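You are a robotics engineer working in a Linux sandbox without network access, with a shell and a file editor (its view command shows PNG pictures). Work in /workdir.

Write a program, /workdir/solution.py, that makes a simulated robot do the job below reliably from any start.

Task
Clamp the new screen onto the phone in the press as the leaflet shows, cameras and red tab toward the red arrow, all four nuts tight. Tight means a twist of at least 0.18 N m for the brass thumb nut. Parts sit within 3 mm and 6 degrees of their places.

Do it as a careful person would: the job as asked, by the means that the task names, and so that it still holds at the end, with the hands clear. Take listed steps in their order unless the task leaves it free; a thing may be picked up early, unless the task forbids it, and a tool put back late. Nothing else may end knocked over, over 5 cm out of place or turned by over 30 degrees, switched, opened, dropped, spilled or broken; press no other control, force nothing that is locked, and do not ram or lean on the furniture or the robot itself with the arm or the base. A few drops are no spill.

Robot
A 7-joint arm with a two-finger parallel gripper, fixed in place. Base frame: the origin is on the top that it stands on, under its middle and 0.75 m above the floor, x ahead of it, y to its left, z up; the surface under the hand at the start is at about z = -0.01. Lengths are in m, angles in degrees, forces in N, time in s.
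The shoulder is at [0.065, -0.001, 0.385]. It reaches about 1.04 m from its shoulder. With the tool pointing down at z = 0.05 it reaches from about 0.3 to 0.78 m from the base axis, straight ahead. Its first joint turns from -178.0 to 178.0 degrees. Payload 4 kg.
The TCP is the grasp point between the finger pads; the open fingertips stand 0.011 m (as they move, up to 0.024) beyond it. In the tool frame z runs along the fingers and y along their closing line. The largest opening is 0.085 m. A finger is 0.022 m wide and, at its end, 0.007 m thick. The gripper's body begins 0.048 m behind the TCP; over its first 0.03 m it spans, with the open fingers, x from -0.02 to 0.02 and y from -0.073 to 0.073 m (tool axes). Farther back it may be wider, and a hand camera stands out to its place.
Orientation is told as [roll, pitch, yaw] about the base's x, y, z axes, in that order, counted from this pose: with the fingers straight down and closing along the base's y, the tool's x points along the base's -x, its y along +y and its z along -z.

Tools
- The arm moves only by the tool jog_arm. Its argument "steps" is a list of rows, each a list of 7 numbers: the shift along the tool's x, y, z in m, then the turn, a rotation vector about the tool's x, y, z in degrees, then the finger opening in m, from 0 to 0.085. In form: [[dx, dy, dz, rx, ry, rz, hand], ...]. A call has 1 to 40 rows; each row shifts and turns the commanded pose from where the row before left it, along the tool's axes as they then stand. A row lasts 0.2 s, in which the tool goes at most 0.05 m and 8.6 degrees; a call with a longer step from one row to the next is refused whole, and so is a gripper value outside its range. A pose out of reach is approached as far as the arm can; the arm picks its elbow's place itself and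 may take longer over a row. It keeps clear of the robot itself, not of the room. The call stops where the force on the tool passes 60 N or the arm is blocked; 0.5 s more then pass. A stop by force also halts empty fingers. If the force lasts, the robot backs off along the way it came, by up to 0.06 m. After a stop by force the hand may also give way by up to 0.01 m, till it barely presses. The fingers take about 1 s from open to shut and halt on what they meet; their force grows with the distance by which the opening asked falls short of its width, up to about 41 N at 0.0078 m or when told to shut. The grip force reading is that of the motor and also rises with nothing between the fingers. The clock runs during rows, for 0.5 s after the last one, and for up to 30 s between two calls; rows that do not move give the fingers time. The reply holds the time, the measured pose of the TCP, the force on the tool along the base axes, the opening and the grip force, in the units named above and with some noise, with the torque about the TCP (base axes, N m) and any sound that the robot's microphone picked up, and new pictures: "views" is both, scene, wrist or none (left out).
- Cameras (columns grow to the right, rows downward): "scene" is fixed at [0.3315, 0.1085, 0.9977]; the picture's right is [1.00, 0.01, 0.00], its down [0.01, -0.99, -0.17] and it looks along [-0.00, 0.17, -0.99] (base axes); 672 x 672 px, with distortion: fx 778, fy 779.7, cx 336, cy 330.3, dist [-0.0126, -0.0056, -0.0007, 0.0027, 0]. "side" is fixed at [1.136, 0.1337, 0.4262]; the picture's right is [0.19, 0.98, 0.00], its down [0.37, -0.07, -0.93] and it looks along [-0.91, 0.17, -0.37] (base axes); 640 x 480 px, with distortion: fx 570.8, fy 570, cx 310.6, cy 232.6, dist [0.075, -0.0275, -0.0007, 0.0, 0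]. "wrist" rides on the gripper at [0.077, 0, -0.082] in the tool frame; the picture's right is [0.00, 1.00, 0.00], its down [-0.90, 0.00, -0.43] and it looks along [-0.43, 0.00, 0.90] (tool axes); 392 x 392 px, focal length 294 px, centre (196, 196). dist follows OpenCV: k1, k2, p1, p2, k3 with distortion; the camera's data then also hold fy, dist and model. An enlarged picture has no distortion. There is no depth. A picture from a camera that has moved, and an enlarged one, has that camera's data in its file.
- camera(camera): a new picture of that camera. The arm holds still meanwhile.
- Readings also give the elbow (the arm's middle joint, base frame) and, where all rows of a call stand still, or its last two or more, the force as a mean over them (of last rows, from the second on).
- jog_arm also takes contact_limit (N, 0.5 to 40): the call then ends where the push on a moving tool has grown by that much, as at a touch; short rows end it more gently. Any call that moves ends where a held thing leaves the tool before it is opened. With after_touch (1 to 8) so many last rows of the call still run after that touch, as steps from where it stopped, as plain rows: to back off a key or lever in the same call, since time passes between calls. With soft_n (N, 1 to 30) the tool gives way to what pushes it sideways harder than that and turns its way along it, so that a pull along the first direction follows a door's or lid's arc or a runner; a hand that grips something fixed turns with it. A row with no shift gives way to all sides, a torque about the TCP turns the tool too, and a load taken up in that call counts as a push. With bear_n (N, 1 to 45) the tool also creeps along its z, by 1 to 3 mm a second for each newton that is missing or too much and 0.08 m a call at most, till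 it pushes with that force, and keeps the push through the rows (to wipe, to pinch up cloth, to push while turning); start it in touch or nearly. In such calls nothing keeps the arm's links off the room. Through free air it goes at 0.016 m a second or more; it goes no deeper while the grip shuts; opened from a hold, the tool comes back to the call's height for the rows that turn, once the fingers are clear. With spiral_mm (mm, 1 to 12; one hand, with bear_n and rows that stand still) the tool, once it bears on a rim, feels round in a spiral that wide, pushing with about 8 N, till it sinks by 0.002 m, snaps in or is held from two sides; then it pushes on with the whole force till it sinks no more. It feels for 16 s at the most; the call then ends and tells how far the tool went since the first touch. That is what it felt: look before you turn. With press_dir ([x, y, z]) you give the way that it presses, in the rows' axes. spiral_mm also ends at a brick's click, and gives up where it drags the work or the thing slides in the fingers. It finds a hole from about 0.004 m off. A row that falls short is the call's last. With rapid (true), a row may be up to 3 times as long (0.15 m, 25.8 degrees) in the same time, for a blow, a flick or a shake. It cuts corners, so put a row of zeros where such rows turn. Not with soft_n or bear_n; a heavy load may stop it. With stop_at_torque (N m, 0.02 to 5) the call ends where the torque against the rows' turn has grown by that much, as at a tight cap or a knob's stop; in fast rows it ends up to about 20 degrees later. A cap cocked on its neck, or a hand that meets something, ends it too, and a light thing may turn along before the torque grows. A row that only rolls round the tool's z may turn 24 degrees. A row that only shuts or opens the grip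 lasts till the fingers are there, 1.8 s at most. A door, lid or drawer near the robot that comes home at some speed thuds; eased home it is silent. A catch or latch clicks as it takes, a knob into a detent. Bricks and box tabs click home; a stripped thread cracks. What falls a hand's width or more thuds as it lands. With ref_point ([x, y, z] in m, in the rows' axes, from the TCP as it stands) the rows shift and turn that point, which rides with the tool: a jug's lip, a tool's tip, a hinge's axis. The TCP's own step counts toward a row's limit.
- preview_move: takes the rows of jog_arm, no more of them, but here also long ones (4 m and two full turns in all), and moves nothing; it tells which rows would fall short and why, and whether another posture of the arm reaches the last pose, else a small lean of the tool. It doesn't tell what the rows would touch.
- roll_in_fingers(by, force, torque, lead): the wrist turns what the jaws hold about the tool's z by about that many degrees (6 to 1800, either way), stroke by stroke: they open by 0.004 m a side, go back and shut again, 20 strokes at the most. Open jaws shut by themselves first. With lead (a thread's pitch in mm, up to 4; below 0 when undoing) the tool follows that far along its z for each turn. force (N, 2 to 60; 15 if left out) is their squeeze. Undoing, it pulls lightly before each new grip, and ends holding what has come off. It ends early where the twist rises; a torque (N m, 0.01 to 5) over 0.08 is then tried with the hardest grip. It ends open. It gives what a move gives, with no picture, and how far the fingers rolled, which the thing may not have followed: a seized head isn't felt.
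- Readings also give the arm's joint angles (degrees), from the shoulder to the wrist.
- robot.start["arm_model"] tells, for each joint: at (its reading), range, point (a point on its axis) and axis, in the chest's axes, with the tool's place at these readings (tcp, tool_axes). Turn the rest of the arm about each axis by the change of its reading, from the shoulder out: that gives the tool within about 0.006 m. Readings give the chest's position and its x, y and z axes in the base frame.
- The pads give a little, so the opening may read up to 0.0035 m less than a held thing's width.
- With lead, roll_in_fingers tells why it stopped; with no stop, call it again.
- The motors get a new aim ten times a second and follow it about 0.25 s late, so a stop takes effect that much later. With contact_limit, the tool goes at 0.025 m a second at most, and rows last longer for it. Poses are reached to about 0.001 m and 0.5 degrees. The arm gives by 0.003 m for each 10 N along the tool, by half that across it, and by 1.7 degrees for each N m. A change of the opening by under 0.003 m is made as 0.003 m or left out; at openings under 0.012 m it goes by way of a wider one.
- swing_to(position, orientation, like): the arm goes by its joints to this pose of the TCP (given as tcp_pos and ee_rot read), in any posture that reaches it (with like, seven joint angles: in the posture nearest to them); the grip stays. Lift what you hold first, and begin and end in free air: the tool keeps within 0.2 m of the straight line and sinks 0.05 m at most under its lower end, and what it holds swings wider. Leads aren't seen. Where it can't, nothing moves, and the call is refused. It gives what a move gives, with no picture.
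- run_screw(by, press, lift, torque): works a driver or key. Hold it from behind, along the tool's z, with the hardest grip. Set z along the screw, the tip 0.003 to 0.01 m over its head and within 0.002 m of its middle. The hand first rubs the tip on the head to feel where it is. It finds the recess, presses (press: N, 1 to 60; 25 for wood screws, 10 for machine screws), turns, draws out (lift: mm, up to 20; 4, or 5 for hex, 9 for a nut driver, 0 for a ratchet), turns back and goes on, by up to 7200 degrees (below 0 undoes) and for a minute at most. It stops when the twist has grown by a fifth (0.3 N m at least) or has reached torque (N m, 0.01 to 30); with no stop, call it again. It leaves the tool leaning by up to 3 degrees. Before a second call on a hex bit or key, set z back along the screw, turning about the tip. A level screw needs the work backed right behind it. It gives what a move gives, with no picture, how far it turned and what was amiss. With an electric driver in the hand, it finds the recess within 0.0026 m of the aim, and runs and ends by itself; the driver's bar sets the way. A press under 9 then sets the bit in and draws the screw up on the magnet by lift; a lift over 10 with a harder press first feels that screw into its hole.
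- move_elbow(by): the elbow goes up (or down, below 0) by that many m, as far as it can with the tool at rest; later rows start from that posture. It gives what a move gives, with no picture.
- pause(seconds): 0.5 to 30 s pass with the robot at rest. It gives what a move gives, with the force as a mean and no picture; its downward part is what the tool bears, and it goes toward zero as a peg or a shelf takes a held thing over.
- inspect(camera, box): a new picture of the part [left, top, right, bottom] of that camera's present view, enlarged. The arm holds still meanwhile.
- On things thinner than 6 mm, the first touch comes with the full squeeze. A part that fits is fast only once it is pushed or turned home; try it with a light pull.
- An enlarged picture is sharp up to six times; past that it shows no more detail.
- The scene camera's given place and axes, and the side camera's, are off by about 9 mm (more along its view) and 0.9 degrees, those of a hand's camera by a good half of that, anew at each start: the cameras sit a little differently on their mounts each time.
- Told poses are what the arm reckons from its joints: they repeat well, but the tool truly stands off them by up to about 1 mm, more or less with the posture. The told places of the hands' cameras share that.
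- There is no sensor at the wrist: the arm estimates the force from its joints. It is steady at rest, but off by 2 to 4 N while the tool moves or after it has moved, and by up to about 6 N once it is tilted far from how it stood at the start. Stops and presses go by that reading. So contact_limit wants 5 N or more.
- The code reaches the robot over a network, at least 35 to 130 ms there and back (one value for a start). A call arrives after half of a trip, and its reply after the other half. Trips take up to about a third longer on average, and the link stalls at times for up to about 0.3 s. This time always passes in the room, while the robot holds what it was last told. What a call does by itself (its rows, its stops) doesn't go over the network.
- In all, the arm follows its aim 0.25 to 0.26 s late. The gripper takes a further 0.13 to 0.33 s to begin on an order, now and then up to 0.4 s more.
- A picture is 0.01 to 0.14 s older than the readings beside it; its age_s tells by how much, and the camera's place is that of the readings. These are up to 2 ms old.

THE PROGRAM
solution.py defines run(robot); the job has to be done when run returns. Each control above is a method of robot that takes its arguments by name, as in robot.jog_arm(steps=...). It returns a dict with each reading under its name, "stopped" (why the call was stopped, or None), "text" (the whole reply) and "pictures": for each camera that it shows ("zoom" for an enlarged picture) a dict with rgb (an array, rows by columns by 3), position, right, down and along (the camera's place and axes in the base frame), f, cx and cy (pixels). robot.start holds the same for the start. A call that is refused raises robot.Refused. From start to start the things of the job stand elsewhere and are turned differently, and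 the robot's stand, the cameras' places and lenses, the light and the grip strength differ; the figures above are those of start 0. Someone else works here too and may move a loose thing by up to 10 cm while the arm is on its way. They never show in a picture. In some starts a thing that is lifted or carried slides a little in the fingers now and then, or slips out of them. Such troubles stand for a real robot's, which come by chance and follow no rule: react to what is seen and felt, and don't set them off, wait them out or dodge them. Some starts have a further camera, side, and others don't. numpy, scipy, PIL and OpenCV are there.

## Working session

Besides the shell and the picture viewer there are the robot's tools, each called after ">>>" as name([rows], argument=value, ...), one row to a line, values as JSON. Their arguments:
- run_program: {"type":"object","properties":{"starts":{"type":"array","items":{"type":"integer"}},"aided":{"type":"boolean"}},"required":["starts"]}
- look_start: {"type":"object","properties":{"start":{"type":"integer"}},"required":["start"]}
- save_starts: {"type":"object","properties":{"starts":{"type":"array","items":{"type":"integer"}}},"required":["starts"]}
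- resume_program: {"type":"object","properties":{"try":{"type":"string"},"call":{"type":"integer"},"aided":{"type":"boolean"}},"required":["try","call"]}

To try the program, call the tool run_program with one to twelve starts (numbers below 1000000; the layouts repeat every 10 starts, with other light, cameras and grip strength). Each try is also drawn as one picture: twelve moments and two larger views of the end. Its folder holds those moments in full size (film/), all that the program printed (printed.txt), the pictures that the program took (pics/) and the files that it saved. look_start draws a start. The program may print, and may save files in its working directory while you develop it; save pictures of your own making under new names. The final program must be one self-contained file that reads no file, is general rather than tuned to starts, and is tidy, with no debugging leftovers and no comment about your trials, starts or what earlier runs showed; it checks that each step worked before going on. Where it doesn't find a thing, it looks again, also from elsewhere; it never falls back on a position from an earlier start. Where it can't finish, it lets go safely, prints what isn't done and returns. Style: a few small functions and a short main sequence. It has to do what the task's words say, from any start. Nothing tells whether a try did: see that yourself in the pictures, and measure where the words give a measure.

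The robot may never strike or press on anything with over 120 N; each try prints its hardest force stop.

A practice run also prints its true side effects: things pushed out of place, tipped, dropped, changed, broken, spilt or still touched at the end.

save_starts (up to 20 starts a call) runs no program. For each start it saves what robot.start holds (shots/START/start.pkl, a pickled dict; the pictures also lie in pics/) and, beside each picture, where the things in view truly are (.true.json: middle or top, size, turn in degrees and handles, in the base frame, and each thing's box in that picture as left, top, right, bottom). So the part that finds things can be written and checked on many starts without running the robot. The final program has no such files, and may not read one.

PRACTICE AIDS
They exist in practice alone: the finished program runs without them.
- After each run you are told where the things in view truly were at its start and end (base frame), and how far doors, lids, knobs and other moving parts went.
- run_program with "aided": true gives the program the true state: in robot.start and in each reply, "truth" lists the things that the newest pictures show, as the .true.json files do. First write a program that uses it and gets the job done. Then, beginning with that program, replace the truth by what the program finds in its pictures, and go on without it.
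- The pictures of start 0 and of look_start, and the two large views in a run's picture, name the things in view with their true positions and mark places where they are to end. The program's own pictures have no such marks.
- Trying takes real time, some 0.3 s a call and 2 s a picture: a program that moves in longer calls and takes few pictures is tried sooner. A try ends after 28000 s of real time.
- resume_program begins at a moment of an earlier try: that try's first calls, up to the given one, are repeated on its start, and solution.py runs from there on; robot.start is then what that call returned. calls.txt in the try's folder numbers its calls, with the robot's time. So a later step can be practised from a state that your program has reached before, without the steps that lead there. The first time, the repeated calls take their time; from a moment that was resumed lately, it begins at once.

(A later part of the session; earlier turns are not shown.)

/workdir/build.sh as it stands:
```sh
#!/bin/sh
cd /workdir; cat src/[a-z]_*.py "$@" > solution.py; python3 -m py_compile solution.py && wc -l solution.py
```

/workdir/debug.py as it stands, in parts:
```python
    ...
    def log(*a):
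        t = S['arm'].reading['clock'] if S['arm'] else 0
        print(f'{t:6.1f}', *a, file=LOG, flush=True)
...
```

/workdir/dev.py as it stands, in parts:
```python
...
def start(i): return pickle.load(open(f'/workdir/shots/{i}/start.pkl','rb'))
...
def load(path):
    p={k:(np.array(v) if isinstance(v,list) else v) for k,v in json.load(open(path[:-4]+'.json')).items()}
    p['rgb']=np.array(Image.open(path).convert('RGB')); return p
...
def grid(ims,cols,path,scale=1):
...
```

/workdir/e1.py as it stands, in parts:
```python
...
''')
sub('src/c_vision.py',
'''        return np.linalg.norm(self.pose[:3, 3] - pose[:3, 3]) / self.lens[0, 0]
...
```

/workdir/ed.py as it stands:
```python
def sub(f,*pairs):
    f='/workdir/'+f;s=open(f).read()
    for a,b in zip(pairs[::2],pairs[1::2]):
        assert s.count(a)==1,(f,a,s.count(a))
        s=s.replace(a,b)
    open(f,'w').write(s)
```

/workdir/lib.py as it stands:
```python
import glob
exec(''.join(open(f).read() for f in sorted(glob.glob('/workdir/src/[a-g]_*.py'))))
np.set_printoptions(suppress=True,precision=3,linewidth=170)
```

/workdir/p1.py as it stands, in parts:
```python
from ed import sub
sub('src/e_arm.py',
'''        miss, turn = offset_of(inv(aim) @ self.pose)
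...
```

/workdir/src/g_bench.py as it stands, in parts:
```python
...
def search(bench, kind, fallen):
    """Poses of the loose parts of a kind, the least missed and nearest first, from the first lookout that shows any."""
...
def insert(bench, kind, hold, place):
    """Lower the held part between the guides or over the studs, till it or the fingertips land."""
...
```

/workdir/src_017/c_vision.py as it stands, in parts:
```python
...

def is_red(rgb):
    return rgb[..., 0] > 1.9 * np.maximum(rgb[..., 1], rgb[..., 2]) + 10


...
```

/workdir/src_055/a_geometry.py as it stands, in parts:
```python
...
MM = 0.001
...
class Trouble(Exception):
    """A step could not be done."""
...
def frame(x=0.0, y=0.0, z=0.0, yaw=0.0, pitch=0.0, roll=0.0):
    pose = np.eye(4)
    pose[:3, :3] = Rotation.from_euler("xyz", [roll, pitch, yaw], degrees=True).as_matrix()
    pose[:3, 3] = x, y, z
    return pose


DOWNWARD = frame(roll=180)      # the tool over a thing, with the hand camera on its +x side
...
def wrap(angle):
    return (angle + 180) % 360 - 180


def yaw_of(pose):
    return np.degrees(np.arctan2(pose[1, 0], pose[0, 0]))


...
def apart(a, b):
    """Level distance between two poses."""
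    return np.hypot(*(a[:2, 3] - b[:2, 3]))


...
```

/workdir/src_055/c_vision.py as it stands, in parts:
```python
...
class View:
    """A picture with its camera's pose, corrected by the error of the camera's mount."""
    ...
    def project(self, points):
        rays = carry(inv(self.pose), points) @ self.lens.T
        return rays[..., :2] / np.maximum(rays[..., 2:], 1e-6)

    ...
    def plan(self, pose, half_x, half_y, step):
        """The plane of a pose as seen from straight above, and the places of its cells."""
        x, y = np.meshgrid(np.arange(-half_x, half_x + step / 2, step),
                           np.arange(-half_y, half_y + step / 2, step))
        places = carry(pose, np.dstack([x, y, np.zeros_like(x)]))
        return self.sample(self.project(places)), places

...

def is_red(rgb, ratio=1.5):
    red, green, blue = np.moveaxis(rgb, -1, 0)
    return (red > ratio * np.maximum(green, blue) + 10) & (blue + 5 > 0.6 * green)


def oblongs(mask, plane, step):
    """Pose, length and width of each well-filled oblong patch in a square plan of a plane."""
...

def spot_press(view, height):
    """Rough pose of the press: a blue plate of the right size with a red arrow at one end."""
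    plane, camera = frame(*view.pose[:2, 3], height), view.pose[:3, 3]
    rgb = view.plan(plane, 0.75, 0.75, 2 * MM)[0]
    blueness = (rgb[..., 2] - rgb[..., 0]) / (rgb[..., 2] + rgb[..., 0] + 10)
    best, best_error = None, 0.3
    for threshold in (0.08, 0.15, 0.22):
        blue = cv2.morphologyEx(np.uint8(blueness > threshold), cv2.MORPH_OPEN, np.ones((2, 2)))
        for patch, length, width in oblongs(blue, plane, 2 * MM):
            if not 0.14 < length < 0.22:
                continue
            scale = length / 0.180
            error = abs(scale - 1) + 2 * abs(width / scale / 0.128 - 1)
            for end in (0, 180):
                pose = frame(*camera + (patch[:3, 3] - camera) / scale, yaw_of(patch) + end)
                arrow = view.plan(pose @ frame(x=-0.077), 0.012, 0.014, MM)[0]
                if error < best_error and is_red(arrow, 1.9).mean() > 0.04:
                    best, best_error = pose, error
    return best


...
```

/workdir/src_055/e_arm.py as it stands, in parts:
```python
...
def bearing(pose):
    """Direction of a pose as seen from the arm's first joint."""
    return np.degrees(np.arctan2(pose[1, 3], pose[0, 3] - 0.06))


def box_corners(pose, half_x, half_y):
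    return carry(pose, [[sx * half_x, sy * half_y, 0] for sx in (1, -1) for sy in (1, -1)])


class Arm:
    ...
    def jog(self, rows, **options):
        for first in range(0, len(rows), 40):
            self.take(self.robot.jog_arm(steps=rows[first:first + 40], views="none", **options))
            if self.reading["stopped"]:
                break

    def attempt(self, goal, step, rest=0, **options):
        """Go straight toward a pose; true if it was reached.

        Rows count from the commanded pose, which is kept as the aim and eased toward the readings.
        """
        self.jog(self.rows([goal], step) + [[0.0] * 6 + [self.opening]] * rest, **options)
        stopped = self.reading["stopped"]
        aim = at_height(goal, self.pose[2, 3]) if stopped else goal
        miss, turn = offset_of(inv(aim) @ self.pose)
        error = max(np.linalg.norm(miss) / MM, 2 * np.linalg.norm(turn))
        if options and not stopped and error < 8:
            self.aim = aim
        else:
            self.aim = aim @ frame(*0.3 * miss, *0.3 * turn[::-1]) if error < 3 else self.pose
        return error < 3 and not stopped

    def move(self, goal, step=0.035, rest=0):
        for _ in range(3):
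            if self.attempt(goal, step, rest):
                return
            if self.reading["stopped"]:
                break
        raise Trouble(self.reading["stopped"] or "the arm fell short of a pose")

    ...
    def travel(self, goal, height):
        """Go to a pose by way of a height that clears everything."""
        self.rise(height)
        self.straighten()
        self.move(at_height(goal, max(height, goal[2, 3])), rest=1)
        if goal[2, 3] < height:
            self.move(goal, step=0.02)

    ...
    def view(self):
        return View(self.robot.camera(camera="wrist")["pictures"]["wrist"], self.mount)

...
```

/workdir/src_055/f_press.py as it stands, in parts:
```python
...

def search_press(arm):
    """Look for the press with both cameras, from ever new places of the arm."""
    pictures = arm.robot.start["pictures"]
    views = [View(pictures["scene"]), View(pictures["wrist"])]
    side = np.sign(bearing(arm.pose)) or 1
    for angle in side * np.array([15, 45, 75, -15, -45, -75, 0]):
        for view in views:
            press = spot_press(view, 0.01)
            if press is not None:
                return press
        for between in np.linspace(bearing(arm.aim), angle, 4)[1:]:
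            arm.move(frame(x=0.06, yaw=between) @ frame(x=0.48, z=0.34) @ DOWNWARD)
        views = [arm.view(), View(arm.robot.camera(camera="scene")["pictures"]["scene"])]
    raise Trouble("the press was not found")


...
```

>>> save_starts(starts=[1020,1021,1022,1023,1024,1025,1026,1027,1028,1029,1030,1031,1032,1033,1034,1035,1036,1037,1038,1039])

```text
shots/1020: start.pkl, pics/000_scene.true.json, pics/000_wrist.true.json, pics/000_side.true.json
shots/1021: start.pkl, pics/000_scene.true.json, pics/000_wrist.true.json, pics/000_side.true.json
shots/1022: start.pkl, pics/000_scene.true.json, pics/000_wrist.true.json, pics/000_side.true.json
shots/1023: start.pkl, pics/000_scene.true.json, pics/000_wrist.true.json, pics/000_side.true.json
shots/1024: start.pkl, pics/000_scene.true.json, pics/000_wrist.true.json, pics/000_side.true.json
shots/1025: start.pkl, pics/000_scene.true.json, pics/000_wrist.true.json, pics/000_side.true.json
shots/1026: start.pkl, pics/000_scene.true.json, pics/000_wrist.true.json, pics/000_side.true.json
shots/1027: start.pkl, pics/000_scene.true.json, pics/000_wrist.true.json, pics/000_side.true.json
shots/1028: start.pkl, pics/000_scene.true.json, pics/000_wrist.true.json, pics/000_side.true.json
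shots/1029: start.pkl, pics/000_scene.true.json, pics/000_wrist.true.json, pics/000_side.true.json
shots/1030: start.pkl, pics/000_scene.true.json, pics/000_wrist.true.json, pics/000_side.true.json
shots/1031: start.pkl, pics/000_scene.true.json, pics/000_wrist.true.json, pics/000_side.true.json
shots/1032: start.pkl, pics/000_scene.true.json, pics/000_wrist.true.json, pics/000_side.true.json
shots/1033: start.pkl, pics/000_scene.true.json, pics/000_wrist.true.json, pics/000_side.true.json
shots/1034: start.pkl, pics/000_scene.true.json, pics/000_wrist.true.json, pics/000_side.true.json
shots/1035: start.pkl, pics/000_scene.true.json, pics/000_wrist.true.json, pics/000_side.true.json
shots/1036: start.pkl, pics/000_scene.true.json, pics/000_wrist.true.json, pics/000_side.true.json
shots/1037: start.pkl, pics/000_scene.true.json, pics/000_wrist.true.json, pics/000_side.true.json
shots/1038: start.pkl, pics/000_scene.true.json, pics/000_wrist.true.json, pics/000_side.true.json
shots/1039: start.pkl, pics/000_scene.true.json, pics/000_wrist.true.json, pics/000_side.true.json
```

>>> save_starts(starts=[1040,1041,1042,1043,1044,1045,1046,1047,1048,1049,1050,1051,1052,1053,1054,1055,1056,1057,1058,1059])

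```text
shots/1040: start.pkl, pics/000_scene.true.json, pics/000_wrist.true.json, pics/000_side.true.json
shots/1041: start.pkl, pics/000_scene.true.json, pics/000_wrist.true.json, pics/000_side.true.json
shots/1042: start.pkl, pics/000_scene.true.json, pics/000_wrist.true.json, pics/000_side.true.json
shots/1043: start.pkl, pics/000_scene.true.json, pics/000_wrist.true.json, pics/000_side.true.json
shots/1044: start.pkl, pics/000_scene.true.json, pics/000_wrist.true.json, pics/000_side.true.json
shots/1045: start.pkl, pics/000_scene.true.json, pics/000_wrist.true.json, pics/000_side.true.json
shots/1046: start.pkl, pics/000_scene.true.json, pics/000_wrist.true.json, pics/000_side.true.json
shots/1047: start.pkl, pics/000_scene.true.json, pics/000_wrist.true.json, pics/000_side.true.json
shots/1048: start.pkl, pics/000_scene.true.json, pics/000_wrist.true.json, pics/000_side.true.json
shots/1049: start.pkl, pics/000_scene.true.json, pics/000_wrist.true.json, pics/000_side.true.json
shots/1050: start.pkl, pics/000_scene.true.json, pics/000_wrist.true.json, pics/000_side.true.json
shots/1051: start.pkl, pics/000_scene.true.json, pics/000_wrist.true.json, pics/000_side.true.json
shots/1052: start.pkl, pics/000_scene.true.json, pics/000_wrist.true.json, pics/000_side.true.json
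shots/1053: start.pkl, pics/000_scene.true.json, pics/000_wrist.true.json, pics/000_side.true.json
shots/1054: start.pkl, pics/000_scene.true.json, pics/000_wrist.true.json, pics/000_side.true.json
shots/1055: start.pkl, pics/000_scene.true.json, pics/000_wrist.true.json, pics/000_side.true.json
shots/1056: start.pkl, pics/000_scene.true.json, pics/000_wrist.true.json, pics/000_side.true.json
shots/1057: start.pkl, pics/000_scene.true.json, pics/000_wrist.true.json, pics/000_side.true.json
shots/1058: start.pkl, pics/000_scene.true.json, pics/000_wrist.true.json, pics/000_side.true.json
shots/1059: start.pkl, pics/000_scene.true.json, pics/000_wrist.true.json, pics/000_side.true.json
```

>>> save_starts(starts=[1060,1061,1062,1063,1064,1065,1066,1067,1068,1069,1070,1071,1072,1073,1074,1075,1076,1077,1078,1079])

```text
shots/1060: start.pkl, pics/000_scene.true.json, pics/000_wrist.true.json, pics/000_side.true.json
shots/1061: start.pkl, pics/000_scene.true.json, pics/000_wrist.true.json, pics/000_side.true.json
shots/1062: start.pkl, pics/000_scene.true.json, pics/000_wrist.true.json, pics/000_side.true.json
shots/1063: start.pkl, pics/000_scene.true.json, pics/000_wrist.true.json, pics/000_side.true.json
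shots/1064: start.pkl, pics/000_scene.true.json, pics/000_wrist.true.json, pics/000_side.true.json
shots/1065: start.pkl, pics/000_scene.true.json, pics/000_wrist.true.json, pics/000_side.true.json
shots/1066: start.pkl, pics/000_scene.true.json, pics/000_wrist.true.json, pics/000_side.true.json
shots/1067: start.pkl, pics/000_scene.true.json, pics/000_wrist.true.json, pics/000_side.true.json
shots/1068: start.pkl, pics/000_scene.true.json, pics/000_wrist.true.json, pics/000_side.true.json
shots/1069: start.pkl, pics/000_scene.true.json, pics/000_wrist.true.json, pics/000_side.true.json
shots/1070: start.pkl, pics/000_scene.true.json, pics/000_wrist.true.json, pics/000_side.true.json
shots/1071: start.pkl, pics/000_scene.true.json, pics/000_wrist.true.json, pics/000_side.true.json
shots/1072: start.pkl, pics/000_scene.true.json, pics/000_wrist.true.json, pics/000_side.true.json
shots/1073: start.pkl, pics/000_scene.true.json, pics/000_wrist.true.json, pics/000_side.true.json
shots/1074: start.pkl, pics/000_scene.true.json, pics/000_wrist.true.json, pics/000_side.true.json
shots/1075: start.pkl, pics/000_scene.true.json, pics/000_wrist.true.json, pics/000_side.true.json
shots/1076: start.pkl, pics/000_scene.true.json, pics/000_wrist.true.json, pics/000_side.true.json
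shots/1077: start.pkl, pics/000_scene.true.json, pics/000_wrist.true.json, pics/000_side.true.json
shots/1078: start.pkl, pics/000_scene.true.json, pics/000_wrist.true.json, pics/000_side.true.json
shots/1079: start.pkl, pics/000_scene.true.json, pics/000_wrist.true.json, pics/000_side.true.json
```

>>> save_starts(starts=[1080,1081,1082,1083,1084,1085,1086,1087,1088,1089,1090,1091,1092,1093,1094,1095,1096,1097,1098,1099])

```text
shots/1080: start.pkl, pics/000_scene.true.json, pics/000_wrist.true.json, pics/000_side.true.json
shots/1081: start.pkl, pics/000_scene.true.json, pics/000_wrist.true.json, pics/000_side.true.json
shots/1082: start.pkl, pics/000_scene.true.json, pics/000_wrist.true.json, pics/000_side.true.json
shots/1083: start.pkl, pics/000_scene.true.json, pics/000_wrist.true.json, pics/000_side.true.json
shots/1084: start.pkl, pics/000_scene.true.json, pics/000_wrist.true.json, pics/000_side.true.json
shots/1085: start.pkl, pics/000_scene.true.json, pics/000_wrist.true.json, pics/000_side.true.json
shots/1086: start.pkl, pics/000_scene.true.json, pics/000_wrist.true.json, pics/000_side.true.json
shots/1087: start.pkl, pics/000_scene.true.json, pics/000_wrist.true.json, pics/000_side.true.json
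shots/1088: start.pkl, pics/000_scene.true.json, pics/000_wrist.true.json, pics/000_side.true.json
shots/1089: start.pkl, pics/000_scene.true.json, pics/000_wrist.true.json, pics/000_side.true.json
shots/1090: start.pkl, pics/000_scene.true.json, pics/000_wrist.true.json, pics/000_side.true.json
shots/1091: start.pkl, pics/000_scene.true.json, pics/000_wrist.true.json, pics/000_side.true.json
shots/1092: start.pkl, pics/000_scene.true.json, pics/000_wrist.true.json, pics/000_side.true.json
shots/1093: start.pkl, pics/000_scene.true.json, pics/000_wrist.true.json, pics/000_side.true.json
shots/1094: start.pkl, pics/000_scene.true.json, pics/000_wrist.true.json, pics/000_side.true.json
shots/1095: start.pkl, pics/000_scene.true.json, pics/000_wrist.true.json, pics/000_side.true.json
shots/1096: start.pkl, pics/000_scene.true.json, pics/000_wrist.true.json, pics/000_side.true.json
shots/1097: start.pkl, pics/000_scene.true.json, pics/000_wrist.true.json, pics/000_side.true.json
shots/1098: start.pkl, pics/000_scene.true.json, pics/000_wrist.true.json, pics/000_side.true.json
shots/1099: start.pkl, pics/000_scene.true.json, pics/000_wrist.true.json, pics/000_side.true.json
```

```bash
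cd /workdir && cat > t51.py <<'E'
from dev import *
from lib import *
import os, glob
from multiprocessing import Pool
def items():
    out={}
    for d in glob.glob('shots/*'): out[int(d[6:])]=d
    for d in glob.glob('runs/*_start*'):
        n=int(d.split('start')[1])
        if n not in out and os.path.exists(d+'/pics/000_scene.png') and os.path.exists(d+'/film/00_0s.png'): out[n]=d
    return sorted(out.items())
def true(n): return frame(.345,.35,.006,0) if n%10 in (0,2,4,6,7) else frame(.421,-.279,.016,-45)
def one(a):
    n,d=a; res=[]
    for c in ('scene','wrist','side'):
        f=f'{d}/pics/000_{c}.png'
        if not os.path.exists(f): res.append('--'); continue
        pic = start(n)['pictures'].get(c) if d.startswith('shots') else load(f)
        if pic is None: res.append('--'); continue
        v=View(pic); p=spot_press(v,0.01); T=true(n)
        px=v.project(box_corners(T,.09,.064)); vis=((px>0)&(px<v.rgb.shape[1::-1])).all()
        res.append(('miss' if vis else 'out') if p is None else ('ok' if apart(p,T)<.035 and abs(wrap(yaw_of(p)-yaw_of(T)))<5 else f'WRONG {p[:3,3]} {yaw_of(p):.0f}'))
    return n,res
if __name__=='__main__':
    R=Pool(4).map(one,items())
    from collections import Counter
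    for k in range(3): print(Counter(r[k][:5] for n,r in R))
    print([(n,r) for n,r in R if r[0]!='ok' or any('WR' in x for x in r)])
    print([(n) for n,r in R if r[1]=='miss'], [(n) for n,r in R if r[2]=='miss'])
E
nproc; time python3 t51.py; python3 - <<'E'
import sys; sys.path.insert(0,'/workdir')
from dev import *
for i in list(range(1000,1020)):
    s=start(i); print(i, s['tcp_pos'], s['ee_rot'], s['joint angles'], list(s['pictures']))
E
```

```text
2
Counter({'ok': 149, 'miss': 27, 'WRONG': 2})
Counter({'out': 80, 'ok': 66, 'miss': 32})
Counter({'miss': 167, 'ok': 10, 'WRONG': 1})
[(1, ['miss', 'ok', 'miss']), (17, ['miss', 'out', 'miss']), (53, ['miss', 'ok', 'miss']), (54, ['miss', 'out', 'miss']), (55, ['miss', 'ok', 'miss']), (68, ['miss', 'ok', 'miss']), (69, ['miss', 'ok', 'miss']), (75, ['miss', 'out', 'miss']), (80, ['miss', 'miss', 'miss']), (81, ['WRONG [ 0.412 -0.243  0.008] -45', 'ok', 'miss']), (1000, ['miss', 'out', 'miss']), (1006, ['miss', 'ok', 'miss']), (1008, ['miss', 'out', 'miss']), (1010, ['miss', 'out', 'miss']), (1013, ['miss', 'out', 'miss']), (1015, ['miss', 'ok', 'miss']), (1023, ['miss', 'out', 'miss']), (1027, ['miss', 'miss', 'miss']), (1033, ['miss', 'ok', 'miss']), (1034, ['miss', 'ok', 'miss']), (1036, ['miss', 'out', 'miss']), (1041, ['ok', 'ok', 'WRONG [ 0.448 -0.324  0.039] -45']), (1054, ['miss', 'out', 'miss']), (1065, ['miss', 'out', 'miss']), (1066, ['WRONG [ 0.378  0.393 -0.034] 0', 'ok', 'miss']), (1071, ['miss', 'ok', 'miss']), (1072, ['miss', 'out', 'miss']), (1075, ['miss', 'out', 'miss']), (1077, ['miss', 'ok', 'ok']), (1085, ['miss', 'miss', 'miss'])]
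[0, 4, 8, 12, 20, 26, 27, 29, 32, 40, 41, 44, 46, 49, 50, 51, 72, 80, 1007, 1009, 1017, 1019, 1027, 1032, 1044, 1048, 1051, 1064, 1073, 1079, 1085, 1097] [0, 1, 2, 3, 4, 5, 6, 8, 9, 10, 11, 12, 13, 14, 15, 16, 17, 18, 19, 20, 21, 22, 23, 24, 25, 26, 27, 28, 29, 30, 31, 32, 33, 34, 35, 36, 37, 38, 39, 40, 41, 43, 44, 46, 49, 50, 51, 52, 53, 54, 55, 56, 57, 58, 59, 60, 61, 62, 63, 64, 65, 66, 67, 68, 69, 70, 71, 72, 73, 74, 75, 76, 78, 79, 80, 81, 1000, 1001, 1002, 1003, 1005, 1006, 1007, 1008, 1009, 1010, 1011, 1012, 1013, 1015, 1016, 1017, 1018, 1019, 1020, 1021, 1022, 1023, 1024, 1025, 1026, 1027, 1028, 1029, 1030, 1031, 1032, 1033, 1034, 1035, 1036, 1037, 1038, 1039, 1040, 1042, 1043, 1045, 1046, 1048, 1049, 1050, 1051, 1052, 1053, 1054, 1055, 1056, 1057, 1058, 1059, 1060, 1061, 1062, 1063, 1064, 1065, 1066, 1067, 1068, 1069, 1070, 1071, 1072, 1073, 1074, 1075, 1076, 1078, 1079, 1080, 1081, 1082, 1083, 1085, 1086, 1087, 1088, 1089, 1091, 1092, 1093, 1094, 1095, 1097, 1098, 1099]
1000 [0.4431, 0.3157, 0.3025] [0.0, -0.1, 0.0] [33.1, 30.9, -10.0, 85.0, 5.8, 64.6, 135.8] ['scene', 'wrist', 'side']
1001 [0.2704, -0.3678, 0.2791] [0.0, 0.0, 0.0] [-56.8, 23.4, 5.0, 102.1, -2.5, 54.6, -117.2] ['scene', 'wrist', 'side']
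1002 [0.4416, 0.0775, 0.3649] [0.0, 0.0, -0.1] [-35.8, 28.7, -70.3, 97.3, 28.0, 74.3, 139.7] ['scene', 'wrist', 'side']
1003 [0.2298, -0.3684, 0.3572] [0.0, 0.0, 0.0] [-62.5, 16.0, 3.9, 97.0, -1.2, 67.1, -113.4] ['scene', 'wrist', 'side']
1004 [0.2871, 0.3339, 0.3643] [0.0, 0.0, 0.1] [51.2, 15.6, -5.6, 96.2, 1.6, 68.2, 122.8] ['scene', 'wrist', 'side']
1005 [0.359, -0.2831, 0.3062] [0.0, 0.0, 0.0] [-40.0, 19.9, 4.9, 101.7, -2.0, 58.4, -134.4] ['scene', 'wrist', 'side']
1006 [0.3382, 0.2862, 0.356] [0.0, 0.1, -0.1] [39.9, 15.6, -7.3, 97.9, 2.1, 66.7, 132.1] ['scene', 'wrist', 'side']
1007 [0.2178, 0.4978, 0.2887] [0.0, 0.0, 0.0] [65.5, 35.1, -11.4, 80.5, 7.2, 65.1, 102.1] ['scene', 'wrist', 'side']
1008 [0.5379, -0.0784, 0.3097] [0.0, 0.0, 0.0] [21.9, 35.2, 52.0, 88.3, -28.7, 70.7, -145.3] ['scene', 'wrist', 'side']
1009 [0.0695, -0.4304, 0.2754] [0.0, 0.0, 0.0] [-86.2, 24.4, 3.8, 101.2, -2.0, 54.4, -89.2] ['scene', 'wrist', 'side']
1010 [0.4625, 0.3476, 0.2568] [0.0, -0.1, 0.0] [35.8, 38.0, -8.4, 81.2, 5.9, 61.2, 134.7] ['scene', 'wrist', 'side']
1011 [0.5431, 0.032, 0.3156] [0.1, -0.1, 0.0] [-28.2, 39.6, -56.3, 85.3, 33.6, 73.1, 148.2] ['scene', 'wrist', 'side']
1012 [0.304, 0.4507, 0.2654] [0.1, 0.0, 0.0] [56.7, 35.1, -7.8, 84.9, 5.1, 60.3, 114.4] ['scene', 'wrist', 'side']
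1013 [0.517, -0.1675, 0.3572] [0.0, 0.0, 0.0] [7.7, 30.8, 46.0, 82.4, -22.3, 76.2, -140.4] ['scene', 'wrist', 'side']
1014 [0.0362, 0.4583, 0.3374] [0.0, 0.1, 0.1] [87.7, 24.1, -7.4, 89.1, 3.2, 67.1, 84.4] ['scene', 'wrist', 'side']
1015 [0.3891, -0.3793, 0.3078] [0.0, 0.0, 0.0] [-47.0, 30.7, 3.6, 83.5, -2.0, 65.8, -129.1] ['scene', 'wrist', 'side']
1016 [0.5263, 0.2542, 0.3413] [0.1, -0.1, 0.0] [15.4, 35.1, -23.7, 72.6, 13.9, 74.9, 141.2] ['scene', 'wrist', 'side']
1017 [0.0243, 0.4376, 0.3543] [0.0, 0.0, 0.1] [90.5, 20.6, -5.6, 91.0, 2.2, 68.5, 83.6] ['scene', 'wrist', 'side']
1018 [0.4848, 0.0219, 0.3684] [0.0, -0.1, -0.1] [-42.5, 44.7, -86.6, 90.5, 44.7, 87.2, 134.5] ['scene', 'wrist', 'side']
1019 [0.0508, -0.4325, 0.3074] [0.1, 0.0, 0.0] [-88.7, 22.3, 3.7, 97.6, -1.6, 60.2, -87.1] ['scene', 'wrist', 'side']
real	0m14.136s
user	0m23.049s
sys	0m3.432s
```

```bash
cd /workdir && cat > t52.py <<'E'
from t51 import *
import sys
I=dict(items()); ims=[]
for n in [1,17,53,54,55,68,69,75,80,81,1000,1006,1008,1010,1013,1015,1023,1027,1033,1034,1036,1054,1065,1066,1071,1072,1075,1077,1085]:
    d=I[n]; pic = start(n)['pictures']['scene'] if d.startswith('shots') else load(d+'/pics/000_scene.png')
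    v=View(pic); im=np.uint8(np.nan_to_num(v.plan(true(n),.16,.13,1.5*MM)[0][::-1])).copy()
    cv2.putText(im,str(n),(2,14),0,.5,(0,255,0),1); ims.append(im)
grid(ims,6,'v/a.png')
E
python3 t52.py
```

```text
(no output)
```

View /workdir/v/a.png

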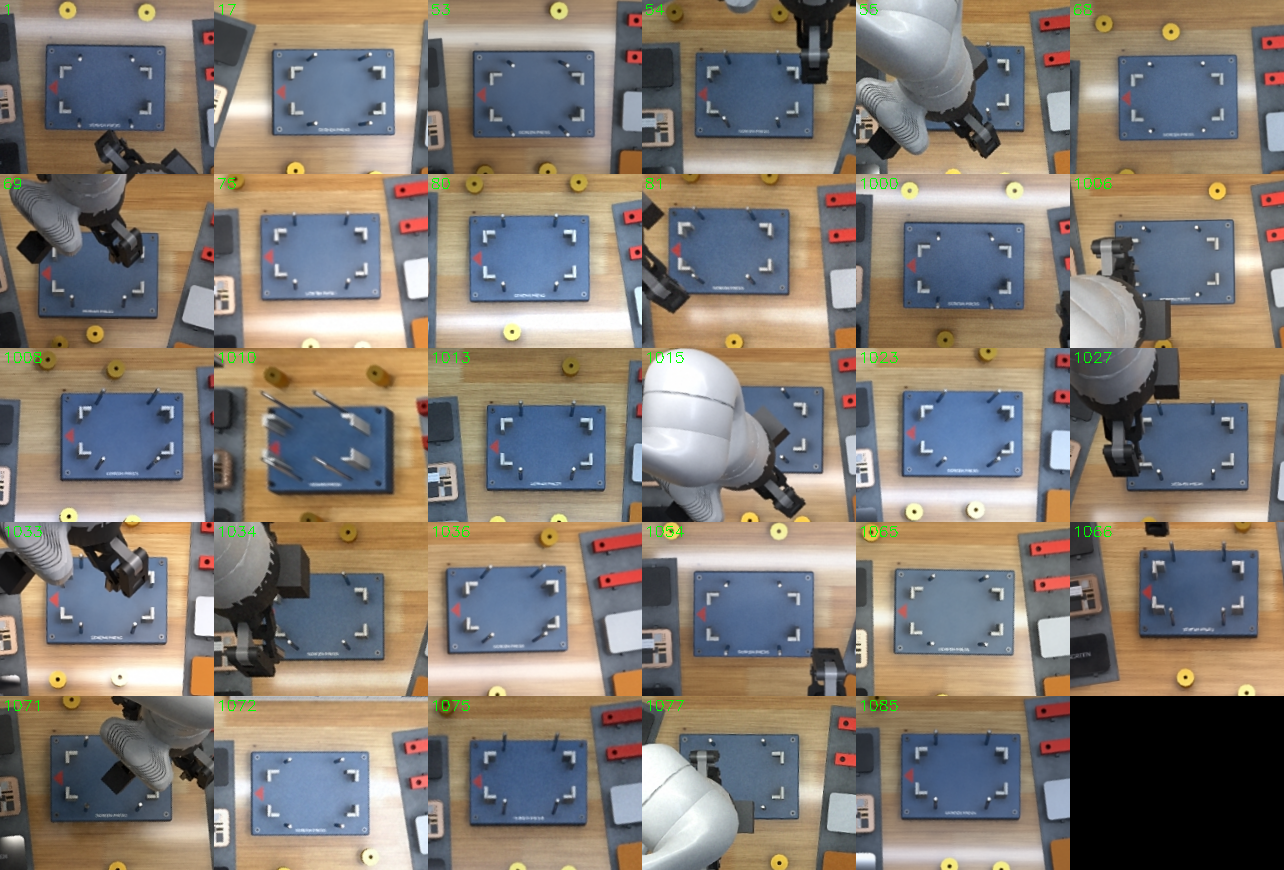

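```bash
cd /workdir && cat > laps.py <<'E'
import sys,glob,re
for d in sorted(sum((glob.glob(f'runs/{r}_start*') for r in sys.argv[1:]),[])):
    rows=[];cur=[]
    for l in open(d+'/log.txt'):
        if '  roll ' in l:
            m=re.search(r'\) ([\d.-]+) (\d+) ([\d.]+) (.*)',l); cur.append((float(m[1]),m[4]))
        if 'TURNED' in l:
            s=cur[-1][1] if cur else 'None'
            rows.append(f"{sum(c[0] for c in cur):.0f}"+('' if s=='None' else '*' if 'asked' in s else '?')); cur=[]
    print(d[5:],' | '.join(' '.join(rows[i:i+4]) for i in range(0,len(rows),4)))
E
python3 laps.py 029 041 048 056 2>&1 | cut -c1-200
```

```text
029_start30 1800 1800 2160 2160 | 487* 471* 222* 216* | 9* 1* 34* 2* | 24* 2* 29* 11*
029_start31 1800 1800 2160 2160 | 454* 481* 177* 155* | 12* 8* 2* 2* | 12* 22* 2* 25*
029_start32 1800 1800 2160 2160 | 461* 493* 170* 127* | 12* 1* 27* 11* | 11* 2* 38* 21*
029_start33 1800 1800 2160 2160 | 450* 512* 211* 239* | 12* 21* 21* 21* | 12* 28* 22* 8*
029_start34 1800 1800 2160 2160 | 410* 376* 9* 216* | 1* 22* 11* 22* | 2* 22* 11* 22*
029_start35 1800 1800 2160 2160 | 443* 492* 177* 186* | 0* 2* 1* 11* | 1* 2* 1* 11*
029_start36 1800 1800 2160 2160 | 491* 485* 171* 183* | 8* 2* 2* 11* | 8* 2* 1* 48*
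029_start37 1800 1800 2160 2160 | 416* 343* 2* 249* | 21* 0* 11* 12* | 21* 1* 11* 21*
029_start38 1800 1800 2160 2160 | 467* 518* 186* 178* | 21* 21* 60* 44* | 21* 39* 11* 56*
029_start39 1800 1800 2160 2160 | 483* 492* 177* 178* | 21* 1* 2* 2* | 22* 2* 2* 11*
041_start50 1800 1800 2160 2160 | 462* 557* 194* 121* | 22* 21* 42* 12* | 22* 45* 1* 45*
041_start51 1800 1800 2160 2160 | 457* 518* 211* 163* | 11* 12* 300 46* | 11* 21* 220* 2*
041_start52 1800 1800 2160 2160 | 461* 494* 171* 157* | 11* 1* 27* 11* | 11* 2* 45* 1*
041_start53 1800 1800 2160 2160 | 456* 529* 262* 107* | 12* 12* 22* 21* | 250* 21* 269* 300
041_start54 1800 1800 2160 2160 | 417* 375* 700 231* | 300 1* 438* 2* | 1* 195* 258* 300
041_start55 1800 1800 2160 2160 | 456* 544* 161* 131* | 12* 45* 70* 51* | 12* 180* 22* 212*
041_start56 1800 1800 2160 2160 | 493* 494* 171* 149* | 38* 300 70* 51* | 38* 1* 39* 2*
041_start57 1800 1800 2160 2160 | 462* 510* 170* 127* | 11* 22* 20* 29* | 12* 45* 45* 1*
041_start58 1800 1800 2160 2160 | 482* 493* 233* 136* | 300 283* 300 41* | 300 300 300 300 | 113* 238* 300 300 | 48* 300 129* 300
041_start59 1800 1800 2160 2160 | 450* 510* 163* 177* | 12* 21* 1* 2* | 18* 31* 1* 11*
048_start60 1800 1800 2160 2160 | 461* 485* 171* 170* | 22* 11* 17* 41* | 22* 18* 22* 0*
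048_start61 1800 1800 2160 2160 | 475* 518* 187* 177* | 11* 12* 17* 34* | 12* 21* 11* 2*
048_start62 1800 1800 2160 2160 | 461* 494* 171* 183* | 11* 2* 69* 11* | 11* 11* 22* 12*
048_start63 1800 1800 2160 2160 | 456* 492* 184* 154* | 2* 46* 2* 22* | 2* 2* 11* 54*
048_start64 1800 1800 2160 2160 | 468* 460* 157* 128* | 18* 45* 17* 26* | 17* 2* 11* 1*
048_start65 1800 1800 2160 2160 | 450* 492* 138* 160* | 2* 1* 44* 32* | 2* 1* 37* 34*
048_start66 1800 1800 2160 2160 | 487* 493* 158* 135* | 45* 17* 55* 17* | 29* 22* 21* 22*
048_start67 
048_start68 1800 1800 2160 2160 | 476* 518* 195* 131* | 30* 181* 61* 70* | 8* 2* 2* 1*
048_start69 1800 1800 2160 2160 | 456* 492* 233* 161* | 12* 55* 2* 1* | 11* 11* 2* 2*
056_start70 1800 1800 2160 2160 | 468* 485* 170* 183* | 21* 11* 34* 11* | 21* 11* 22* 21*
056_start71 1800 1800 2160 2160 | 456* 518* 144* 131* | 11* 9* 11* 16* | 11* 11* 2* 16*
056_start72 1800 1800 2160 2160 | 468* 485* 222* 158* | 11* 2* 300 300 | 10* 11* 11* 1*
056_start73 1800 1800 2160 2160 | 431* 503* 235* 136* | 38* 1* 300 11* | 39* 2* 300 212* | 45* 2* 300 11* | 39* 300 300 60* | 113* 11* 249* 201*
056_start74 1800 1800 2160 2160 | 468* 468* 171* 149* | 17* 22* 34* 21* | 17* 45* 22* 45*
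056_start75 
056_start76 1800 1800 2160 2160 | 483* 494* 170* 127* | 29* 1* 37* 2* | 2* 2* 2* 8*
056_start77 1800 1800 2160 2160 | 462* 493* 157* 149* | 17* 2* 17* 45* | 11* 1* 1* 2*
056_start78 1800 1800 2160 2160 | 476* 518* 194* 154* | 22* 18* 12* 210* | 22* 45* 22* 70*
056_start79 1800 1800 2160 2160 | 430* 381* 1* 222* | 12* 21* 1* 2* | 11* 21* 2* 2*
056_start80 1800 1800 2160 2160 | 468* 485* 183* 193* | 22* 11* 21* 11* | 21* 21* 45* 45*
056_start81 1800 1800 2160 2160 | 345* 355* 38* 1* | 1* 12* 38* 1* | 1* 11* 38* 1*
```

```bash
cd /workdir && cat > t53.py <<'E'
from t51 import *
def cands(view, height=0.01):
    plane, camera = frame(*view.pose[:2, 3], height), view.pose[:3, 3]
    rgb = view.plan(plane, 0.75, 0.75, 2 * MM)[0]
    blueness = (rgb[..., 2] - rgb[..., 0]) / (rgb[..., 2] + rgb[..., 0] + 10)
    for threshold in (0.03, 0.08, 0.15, 0.22):
        blue = cv2.morphologyEx(np.uint8(blueness > threshold), cv2.MORPH_OPEN, np.ones((2, 2)))
        for patch, length, width in oblongs(blue, plane, 2 * MM):
            if not 0.14 < length < 0.22: continue
            scale = length / 0.180
            error = abs(scale - 1) + 2 * abs(width / scale / 0.128 - 1)
            for end in (0, 180):
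                pose = frame(*camera + (patch[:3, 3] - camera) / scale, yaw_of(patch) + end)
                r,g,b = np.moveaxis(view.plan(pose @ frame(x=-0.077), 0.012, 0.014, MM)[0],2,0)
                m=np.nan_to_num((r+b-2*g)/(r+b+2*g+20))
                yield threshold, pose, error, np.percentile(m,92)-np.median(m), np.percentile(m,92)
def one(a):
    n,d=a; res=[]
    for c in ('scene','wrist'):
        pic = start(n)['pictures'].get(c) if d.startswith('shots') else load(f'{d}/pics/000_{c}.png')
        T=true(n)
        for th,p,e,s,s2 in cands(View(pic)):
            res.append((n,c,th,'ok' if apart(p,T)<.06 and abs(wrap(yaw_of(p)-yaw_of(T)))<8 else 'rev' if apart(p,T)<.06 else 'else',e,s,s2))
    return res
if __name__=='__main__':
    R=sum(Pool(2).map(one,items()),[])
    pickle.dump(R,open('v/c.pkl','wb'))
    for c in ('scene','wrist'):
      for k in ('ok','rev','else'):
        a=np.array([r[4:] for r in R if r[3]==k and r[1]==c and r[4]<.3])
        if len(a): print(c,k,len(a),'err',np.percentile(a[:,0],[0,50,95,100]),'s',np.percentile(a[:,1],[0,1,5,50,95,99,100]))
    print([r for r in R if r[3]=='ok' and r[5]<.05 and r[4]<.3][:10])
    print([r for r in R if r[3]!='ok' and r[5]>.04 and r[4]<.4][:10])
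    print([(r[0],r[1],r[2],round(r[4],2)) for r in R if r[3]=='ok' and r[4]>=.3])
E
python3 t53.py
```

```text
scene ok 521 err [0.    0.036 0.074 0.25 ] s [0.01  0.037 0.16  0.195 0.229 0.239 0.272]
scene rev 521 err [0.    0.036 0.074 0.25 ] s [0.002 0.002 0.002 0.004 0.007 0.011 0.013]
scene else 4 err [0.244 0.262 0.279 0.279] s [0.002 0.002 0.002 0.005 0.105 0.118 0.122]
wrist ok 277 err [0.    0.062 0.178 0.29 ] s [0.    0.006 0.024 0.192 0.254 0.289 0.297]
wrist rev 277 err [0.    0.062 0.178 0.29 ] s [0.002 0.002 0.002 0.004 0.01  0.017 0.026]
[(8, 'wrist', 0.03, 'ok', 0.13631810349795792, np.float32(0.012405695), np.float32(-0.0026859324)), (8, 'wrist', 0.08, 'ok', 0.1281780005887786, np.float32(0.011847805), np.float32(-0.0024447453)), (8, 'wrist', 0.15, 'ok', 0.08594330016056417, np.float32(0.011306901), np.float32(-0.0027285612)), (29, 'wrist', 0.03, 'ok', 0.10603204333098493, np.float32(0.024175394), np.float32(0.040633287)), (29, 'wrist', 0.08, 'ok', 0.10826475358047538, np.float32(0.024024224), np.float32(0.04006379)), (31, 'wrist', 0.03, 'ok', 0.01744927585655942, np.float32(0.0), np.float32(0.0)), (43, 'wrist', 0.03, 'ok', 0.0061511680682353465, np.float32(0.0), np.float32(0.0)), (43, 'wrist', 0.08, 'ok', 0.0061511680682353465, np.float32(0.0), np.float32(0.0)), (49, 'wrist', 0.03, 'ok', 0.18095604078389615, np.float32(0.0077215405), np.float32(0.020076904)), (49, 'wrist', 0.08, 'ok', 0.1281780005887786, np.float32(0.007487055), np.float32(0.019832734))]
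[(54, 'scene', 0.08, 'else', 0.3942107296183852, np.float32(0.04567322), np.float32(0.33297452)), (1028, 'scene', 0.22, 'else', 0.24371308974733052, np.float32(0.12186968), np.float32(0.0))]
[(36, 'wrist', 0.03, 0.38), (36, 'wrist', 0.08, 0.38), (46, 'wrist', 0.03, 0.44), (70, 'wrist', 0.03, 0.42), (1027, 'scene', 0.03, 0.45), (1040, 'wrist', 0.03, 0.67), (1047, 'wrist', 0.03, 0.33), (1047, 'wrist', 0.08, 0.33), (1050, 'scene', 0.03, 0.33), (1050, 'wrist', 0.03, 0.49), (1050, 'wrist', 0.08, 0.49), (1050, 'wrist', 0.15, 0.5), (1054, 'wrist', 0.03, 0.33), (1054, 'wrist', 0.08, 0.37), (1054, 'wrist', 0.15, 0.34)]
```

```bash
cd /workdir && python3 - <<'E'
from ed import sub
sub('src/c_vision.py',
'''def spot_press(view, height):
''','''def shows_arrow(view, press):
    """Whether a patch much redder than the blue plate lies where the press's arrow belongs."""
    red, green, blue = np.moveaxis(view.plan(press @ frame(x=-0.077), 0.012, 0.014, MM)[0], 2, 0)
    redness = np.nan_to_num((red + blue - 2 * green) / (red + blue + 2 * green + 20))
    return np.percentile(redness, 92) > max(0, np.median(redness)) + 0.08


def spot_press(view, height):
''',
'''    for threshold in (0.08, 0.15, 0.22):''','''    for threshold in (0.03, 0.08, 0.15, 0.22):''',
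'''                arrow = view.plan(pose @ frame(x=-0.077), 0.012, 0.014, MM)[0]
                if error < best_error and is_red(arrow, 1.9).mean() > 0.04:
''','''                if error < best_error and shows_arrow(view, pose):
''',
'''def is_red(rgb, ratio=1.5):''','''def is_red(rgb):''',
'''(red > ratio * np.maximum''','''(red > 1.5 * np.maximum''')
sub('src/f_press.py',
'''    """Look for the press with both cameras, from ever new places of the arm."""
    pictures = arm.robot.start["pictures"]
    views = [View(pictures["scene"]), View(pictures["wrist"])]
    side = np.sign(bearing(arm.pose)) or 1
    for angle in side * np.array([15, 45, 75, -15, -45, -75, 0]):
        for view in views:
            press = spot_press(view, 0.01)
            if press is not None:
                return press
        for between in np.linspace(bearing(arm.aim), angle, 4)[1:]:
            arm.move(frame(x=0.06, yaw=between) @ frame(x=0.48, z=0.34) @ DOWNWARD)
        views = [arm.view(), View(arm.robot.camera(camera="scene")["pictures"]["scene"])]
    raise Trouble("the press was not found")
''','''    for view in survey(arm):
        press = spot_press(view, 0.01)
        if press is not None:
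            return press
    raise Trouble("the press was not found")
''',
'''def search_press(arm):
''','''def survey(arm):
    """Pictures from both cameras: at first as the arm stands, then as it turns, drawn in clear of the walls."""
    yield from (View(arm.robot.start["pictures"][camera]) for camera in ("scene", "wrist"))
    first = bearing(arm.pose)
    for turn in (0, 25, 50, 75, 40, 5, -25, -50):
        heading = first - np.copysign(1, first) * turn
        arm.travel(frame(x=0.06, yaw=heading) @ frame(x=0.33, z=0.38, pitch=-25) @ DOWNWARD, 0.32)
        yield View(arm.robot.camera(camera="scene")["pictures"]["scene"])
        yield arm.view()


def search_press(arm):
''')
sub('src/e_arm.py',
'''        if options and not stopped and error < 8:
''','''        if not stopped and (options and error < 8 or self.is_pushing()):
''',
'''            if self.reading["stopped"]:
                break
        raise Trouble(''','''            if self.reading["stopped"] or self.is_pushing():
                break
        raise Trouble(''',
'''    def attempt(self, goal''','''    def is_pushing(self):
        return np.linalg.norm(self.reading["wrist_force"]) > 14

    def attempt(self, goal''')
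E
grep -n "is_red(" src/*.py; python3 t51.py | cut -c1-900; cat short.py
python3 - <<'E'
import glob,re,numpy as np
F=[]
for f in glob.glob('/workdir/runs/04[18]_*/log.txt')+glob.glob('/workdir/runs/056_*/log.txt'):
    for l in open(f):
        if '  mv' in l:
            m=re.findall(r'\[([^\]]*)\]',l)
            v=np.array(m[3].replace('-',' -').split(),float); F.append((np.linalg.norm(v),f[14:26],l[:60],'True' in l, 'stopped' in l))
F.sort(reverse=True)
print(len(F), sum(f[0]>10 for f in F), sum(f[0]>14 for f in F))
for f in F[:25]: print(round(f[0],1),*f[1:])
E
```

```text
src/c_vision.py:43:def is_red(rgb):
src/d_parts.py:41:    red = is_red(view.plan(centre, radius + 0.08, radius + 0.08, MM)[0])
src/d_parts.py:60:        return is_red(colour)
src/d_parts.py:67:    tabs = [is_red(view.plan(end @ SCREEN_TAB, 4 * MM, 7 * MM, MM)[0]).mean() > 0.4
Counter({'ok': 167, 'miss': 8, 'WRONG': 3})
Counter({'ok': 89, 'out': 78, 'miss': 11})
Counter({'miss': 154, 'ok': 19, 'WRONG': 5})
[(55, ['miss', 'ok', 'miss']), (81, ['WRONG [ 0.412 -0.243  0.008] -45', 'ok', 'miss']), (1006, ['miss', 'ok', 'miss']), (1010, ['miss', 'out', 'WRONG [0.385 0.3   0.025] 0']), (1015, ['miss', 'ok', 'miss']), (1026, ['ok', 'ok', 'WRONG [0.401 0.313 0.017] 0']), (1027, ['miss', 'ok', 'ok']), (1034, ['miss', 'ok', 'miss']), (1036, ['WRONG [0.306 0.352 0.   ] 1', 'out', 'ok']), (1041, ['ok', 'ok', 'WRONG [ 0.448 -0.324  0.039] -45']), (1054, ['ok', 'out', 'WRONG [0.374 0.327 0.02 ] 0']), (1066, ['WRONG [ 0.379  0.388 -0.019] 0', 'ok', 'miss']), (1071, ['miss', 'ok', 'miss']), (1077, ['miss', 'ok', 'ok']), (1092, ['ok', 'ok', 'WRONG [0.377 0.313 0.022] 1'])]
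[8, 29, 41, 49, 51, 1009, 1019, 1048, 1073, 1079, 1085] [0, 1, 2, 3, 4, 5, 8, 9, 10, 11, 12, 13, 14, 15, 16, 18, 19, 20, 21, 22, 23, 24, 25, 26, 27, 28, 29, 30, 31, 32, 33, 34, 35, 37, 38, 39, 40, 41, 43, 44, 46, 49, 50, 51, 52, 53, 55, 56, 57, 58, 59, 60, 61, 62, 63, 64, 65, 66, 67, 68, 69, 70, 71, 72, 73, 74, 75, 76, 78, 79, 80, 81, 1000, 1001, 1002, 1003, 1005, 1006, 1007, 1008, 1009, 1011, 1012, 1013, 1015, 1016, 1017, 1018, 1019, 1021, 1022, 1023, 1024, 1025, 1028, 1029, 1030, 1031, 1032, 1033, 1034, 1035, 1038, 1039, 1040, 1042, 1043, 1045, 1046, 1048, 1049, 1050, 1051, 1052, 1053, 1055, 1056, 1057, 1058, 1059, 1060, 1061, 1062, 1063, 1064, 1065, 1066, 1067, 1068, 1069, 1070, 1071, 1072, 1073, 1074, 1075, 1076, 1078, 1079, 1080, 1081, 1082, 1083, 1085, 1086, 1087, 1088, 1089, 1091, 1093, 1094, 1095, 1098, 1099]


def turn_nut(bench, nut, by, squeeze):
    raise Trouble("short run")
7456 3 2
49.0 056_start75/    7.2    mv   (532.7,83.7,340.0 y10.04 t0.00) False [-3.8 1 False False
27.1 056_start75/    6.1    mv   (532.7,83.7,340.0 y10.04 t0.00) False [-3.6 1 False False
11.1 056_start78/  191.3    mv L (420.8,-279.8,54.2 y-45.10 t0.48) False [-0.2 False False
9.9 048_start64/   97.2    mv L (345.4,350.3,24.6 y-0.04 t0.12) False [-0.1   False False
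9.7 041_start53/  124.8    mv L (420.4,-279.4,39.3 y-45.16 t0.24) False [ 0.3 False False
8.8 048_start64/  126.2    mv L (348.8,350.1,31.9 y-0.02 t10.16) True [-1.  - True False
8.4 048_start64/  215.8    mv L (382.6,349.7,56.6 y90.25 t0.28) False [ 0.7   False False
8.4 056_start78/  273.5    mv L (481.5,-272.6,86.8 y-45.13 t0.00) True [-0.4  True False
8.2 056_start79/  474.6    mv L (427.2,-219.0,88.1 y-45.09 t0.00) True [ 0.5  True False
8.1 056_start72/  126.4    mv L (348.0,349.6,31.2 y-0.15 t9.98) False [-0.8 - False False
7.9 048_start64/  648.1    mv L (306.6,302.3,78.5 y-0.07 t0.00) True [ 0.4  0 True False
7.9 056_start79/  156.3    mv L (420.1,-279.7,50.2 y-45.15 t0.43) True [ 0.1  True False
7.6 048_start67/  258.9    mv L (383.1,349.4,57.0 y90.07 t0.08) False [-0.3   False False
7.4 041_start54/  128.8    mv L (348.2,350.1,30.9 y0.12 t9.80) False [-0.9 -0 False False
7.4 041_start55/  133.3    mv L (419.8,-278.4,39.6 y-45.01 t0.59) False [ 0.8 False False
7.4 056_start79/  247.3    mv   (394.0,-253.9,88.1 y46.11 t9.02) True [ 0.3   True False
7.3 056_start78/  839.8    mv L (413.2,-340.5,87.1 y-45.13 t0.00) True [-0.2  True False
7.1 041_start51/  117.8    mv L (421.2,-279.3,39.4 y-44.98 t0.15) False [ 0.5 False False
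6.5 048_start64/   33.2    mv L (345.1,350.2,-7.2 y-0.08 t0.00) False [  1.1  False True
6.4 041_start58/   93.5    mv L (420.6,-279.3,35.7 y-45.01 t1.54) True [ 0.2  True False
6.0 048_start66/  308.8    mv L (382.7,397.9,76.5 y90.04 t0.00) True [ 0.6  0 True False
6.0 056_start71/   65.7    mv L (421.7,-279.5,32.5 y-44.92 t0.37) True [ 0.   True False
6.0 041_start57/  159.2    mv L (341.5,350.8,30.7 y179.70 t10.14) False [-1.  False False
6.0 048_start66/  900.5    mv L (383.1,302.9,76.8 y0.04 t0.00) True [-0.   0. True False
5.9 056_start80/ 1414.0    mv   (382.9,301.4,120.0 y-0.06 t0.00) True [0.1 0. True False
```

```bash
cd /workdir && cat > inject3.py <<'E'


# ================= DEV: whole survey, then stop after the press is measured =================
def search_press(arm):
    found = []
    for k, view in enumerate(survey(arm)):
        p = spot_press(view, 0.01)
        _log('SURVEY', k, None if p is None else (p[:3, 3] * 1e3, round(yaw_of(p))))
        if p is not None and k > 1 and k % 2: found.append(p)
    return found[0]


def fit(bench, kind, place):
    raise Trouble('short run')
E
./build.sh debug.py inject3.py
```

```text
1232 solution.py
```

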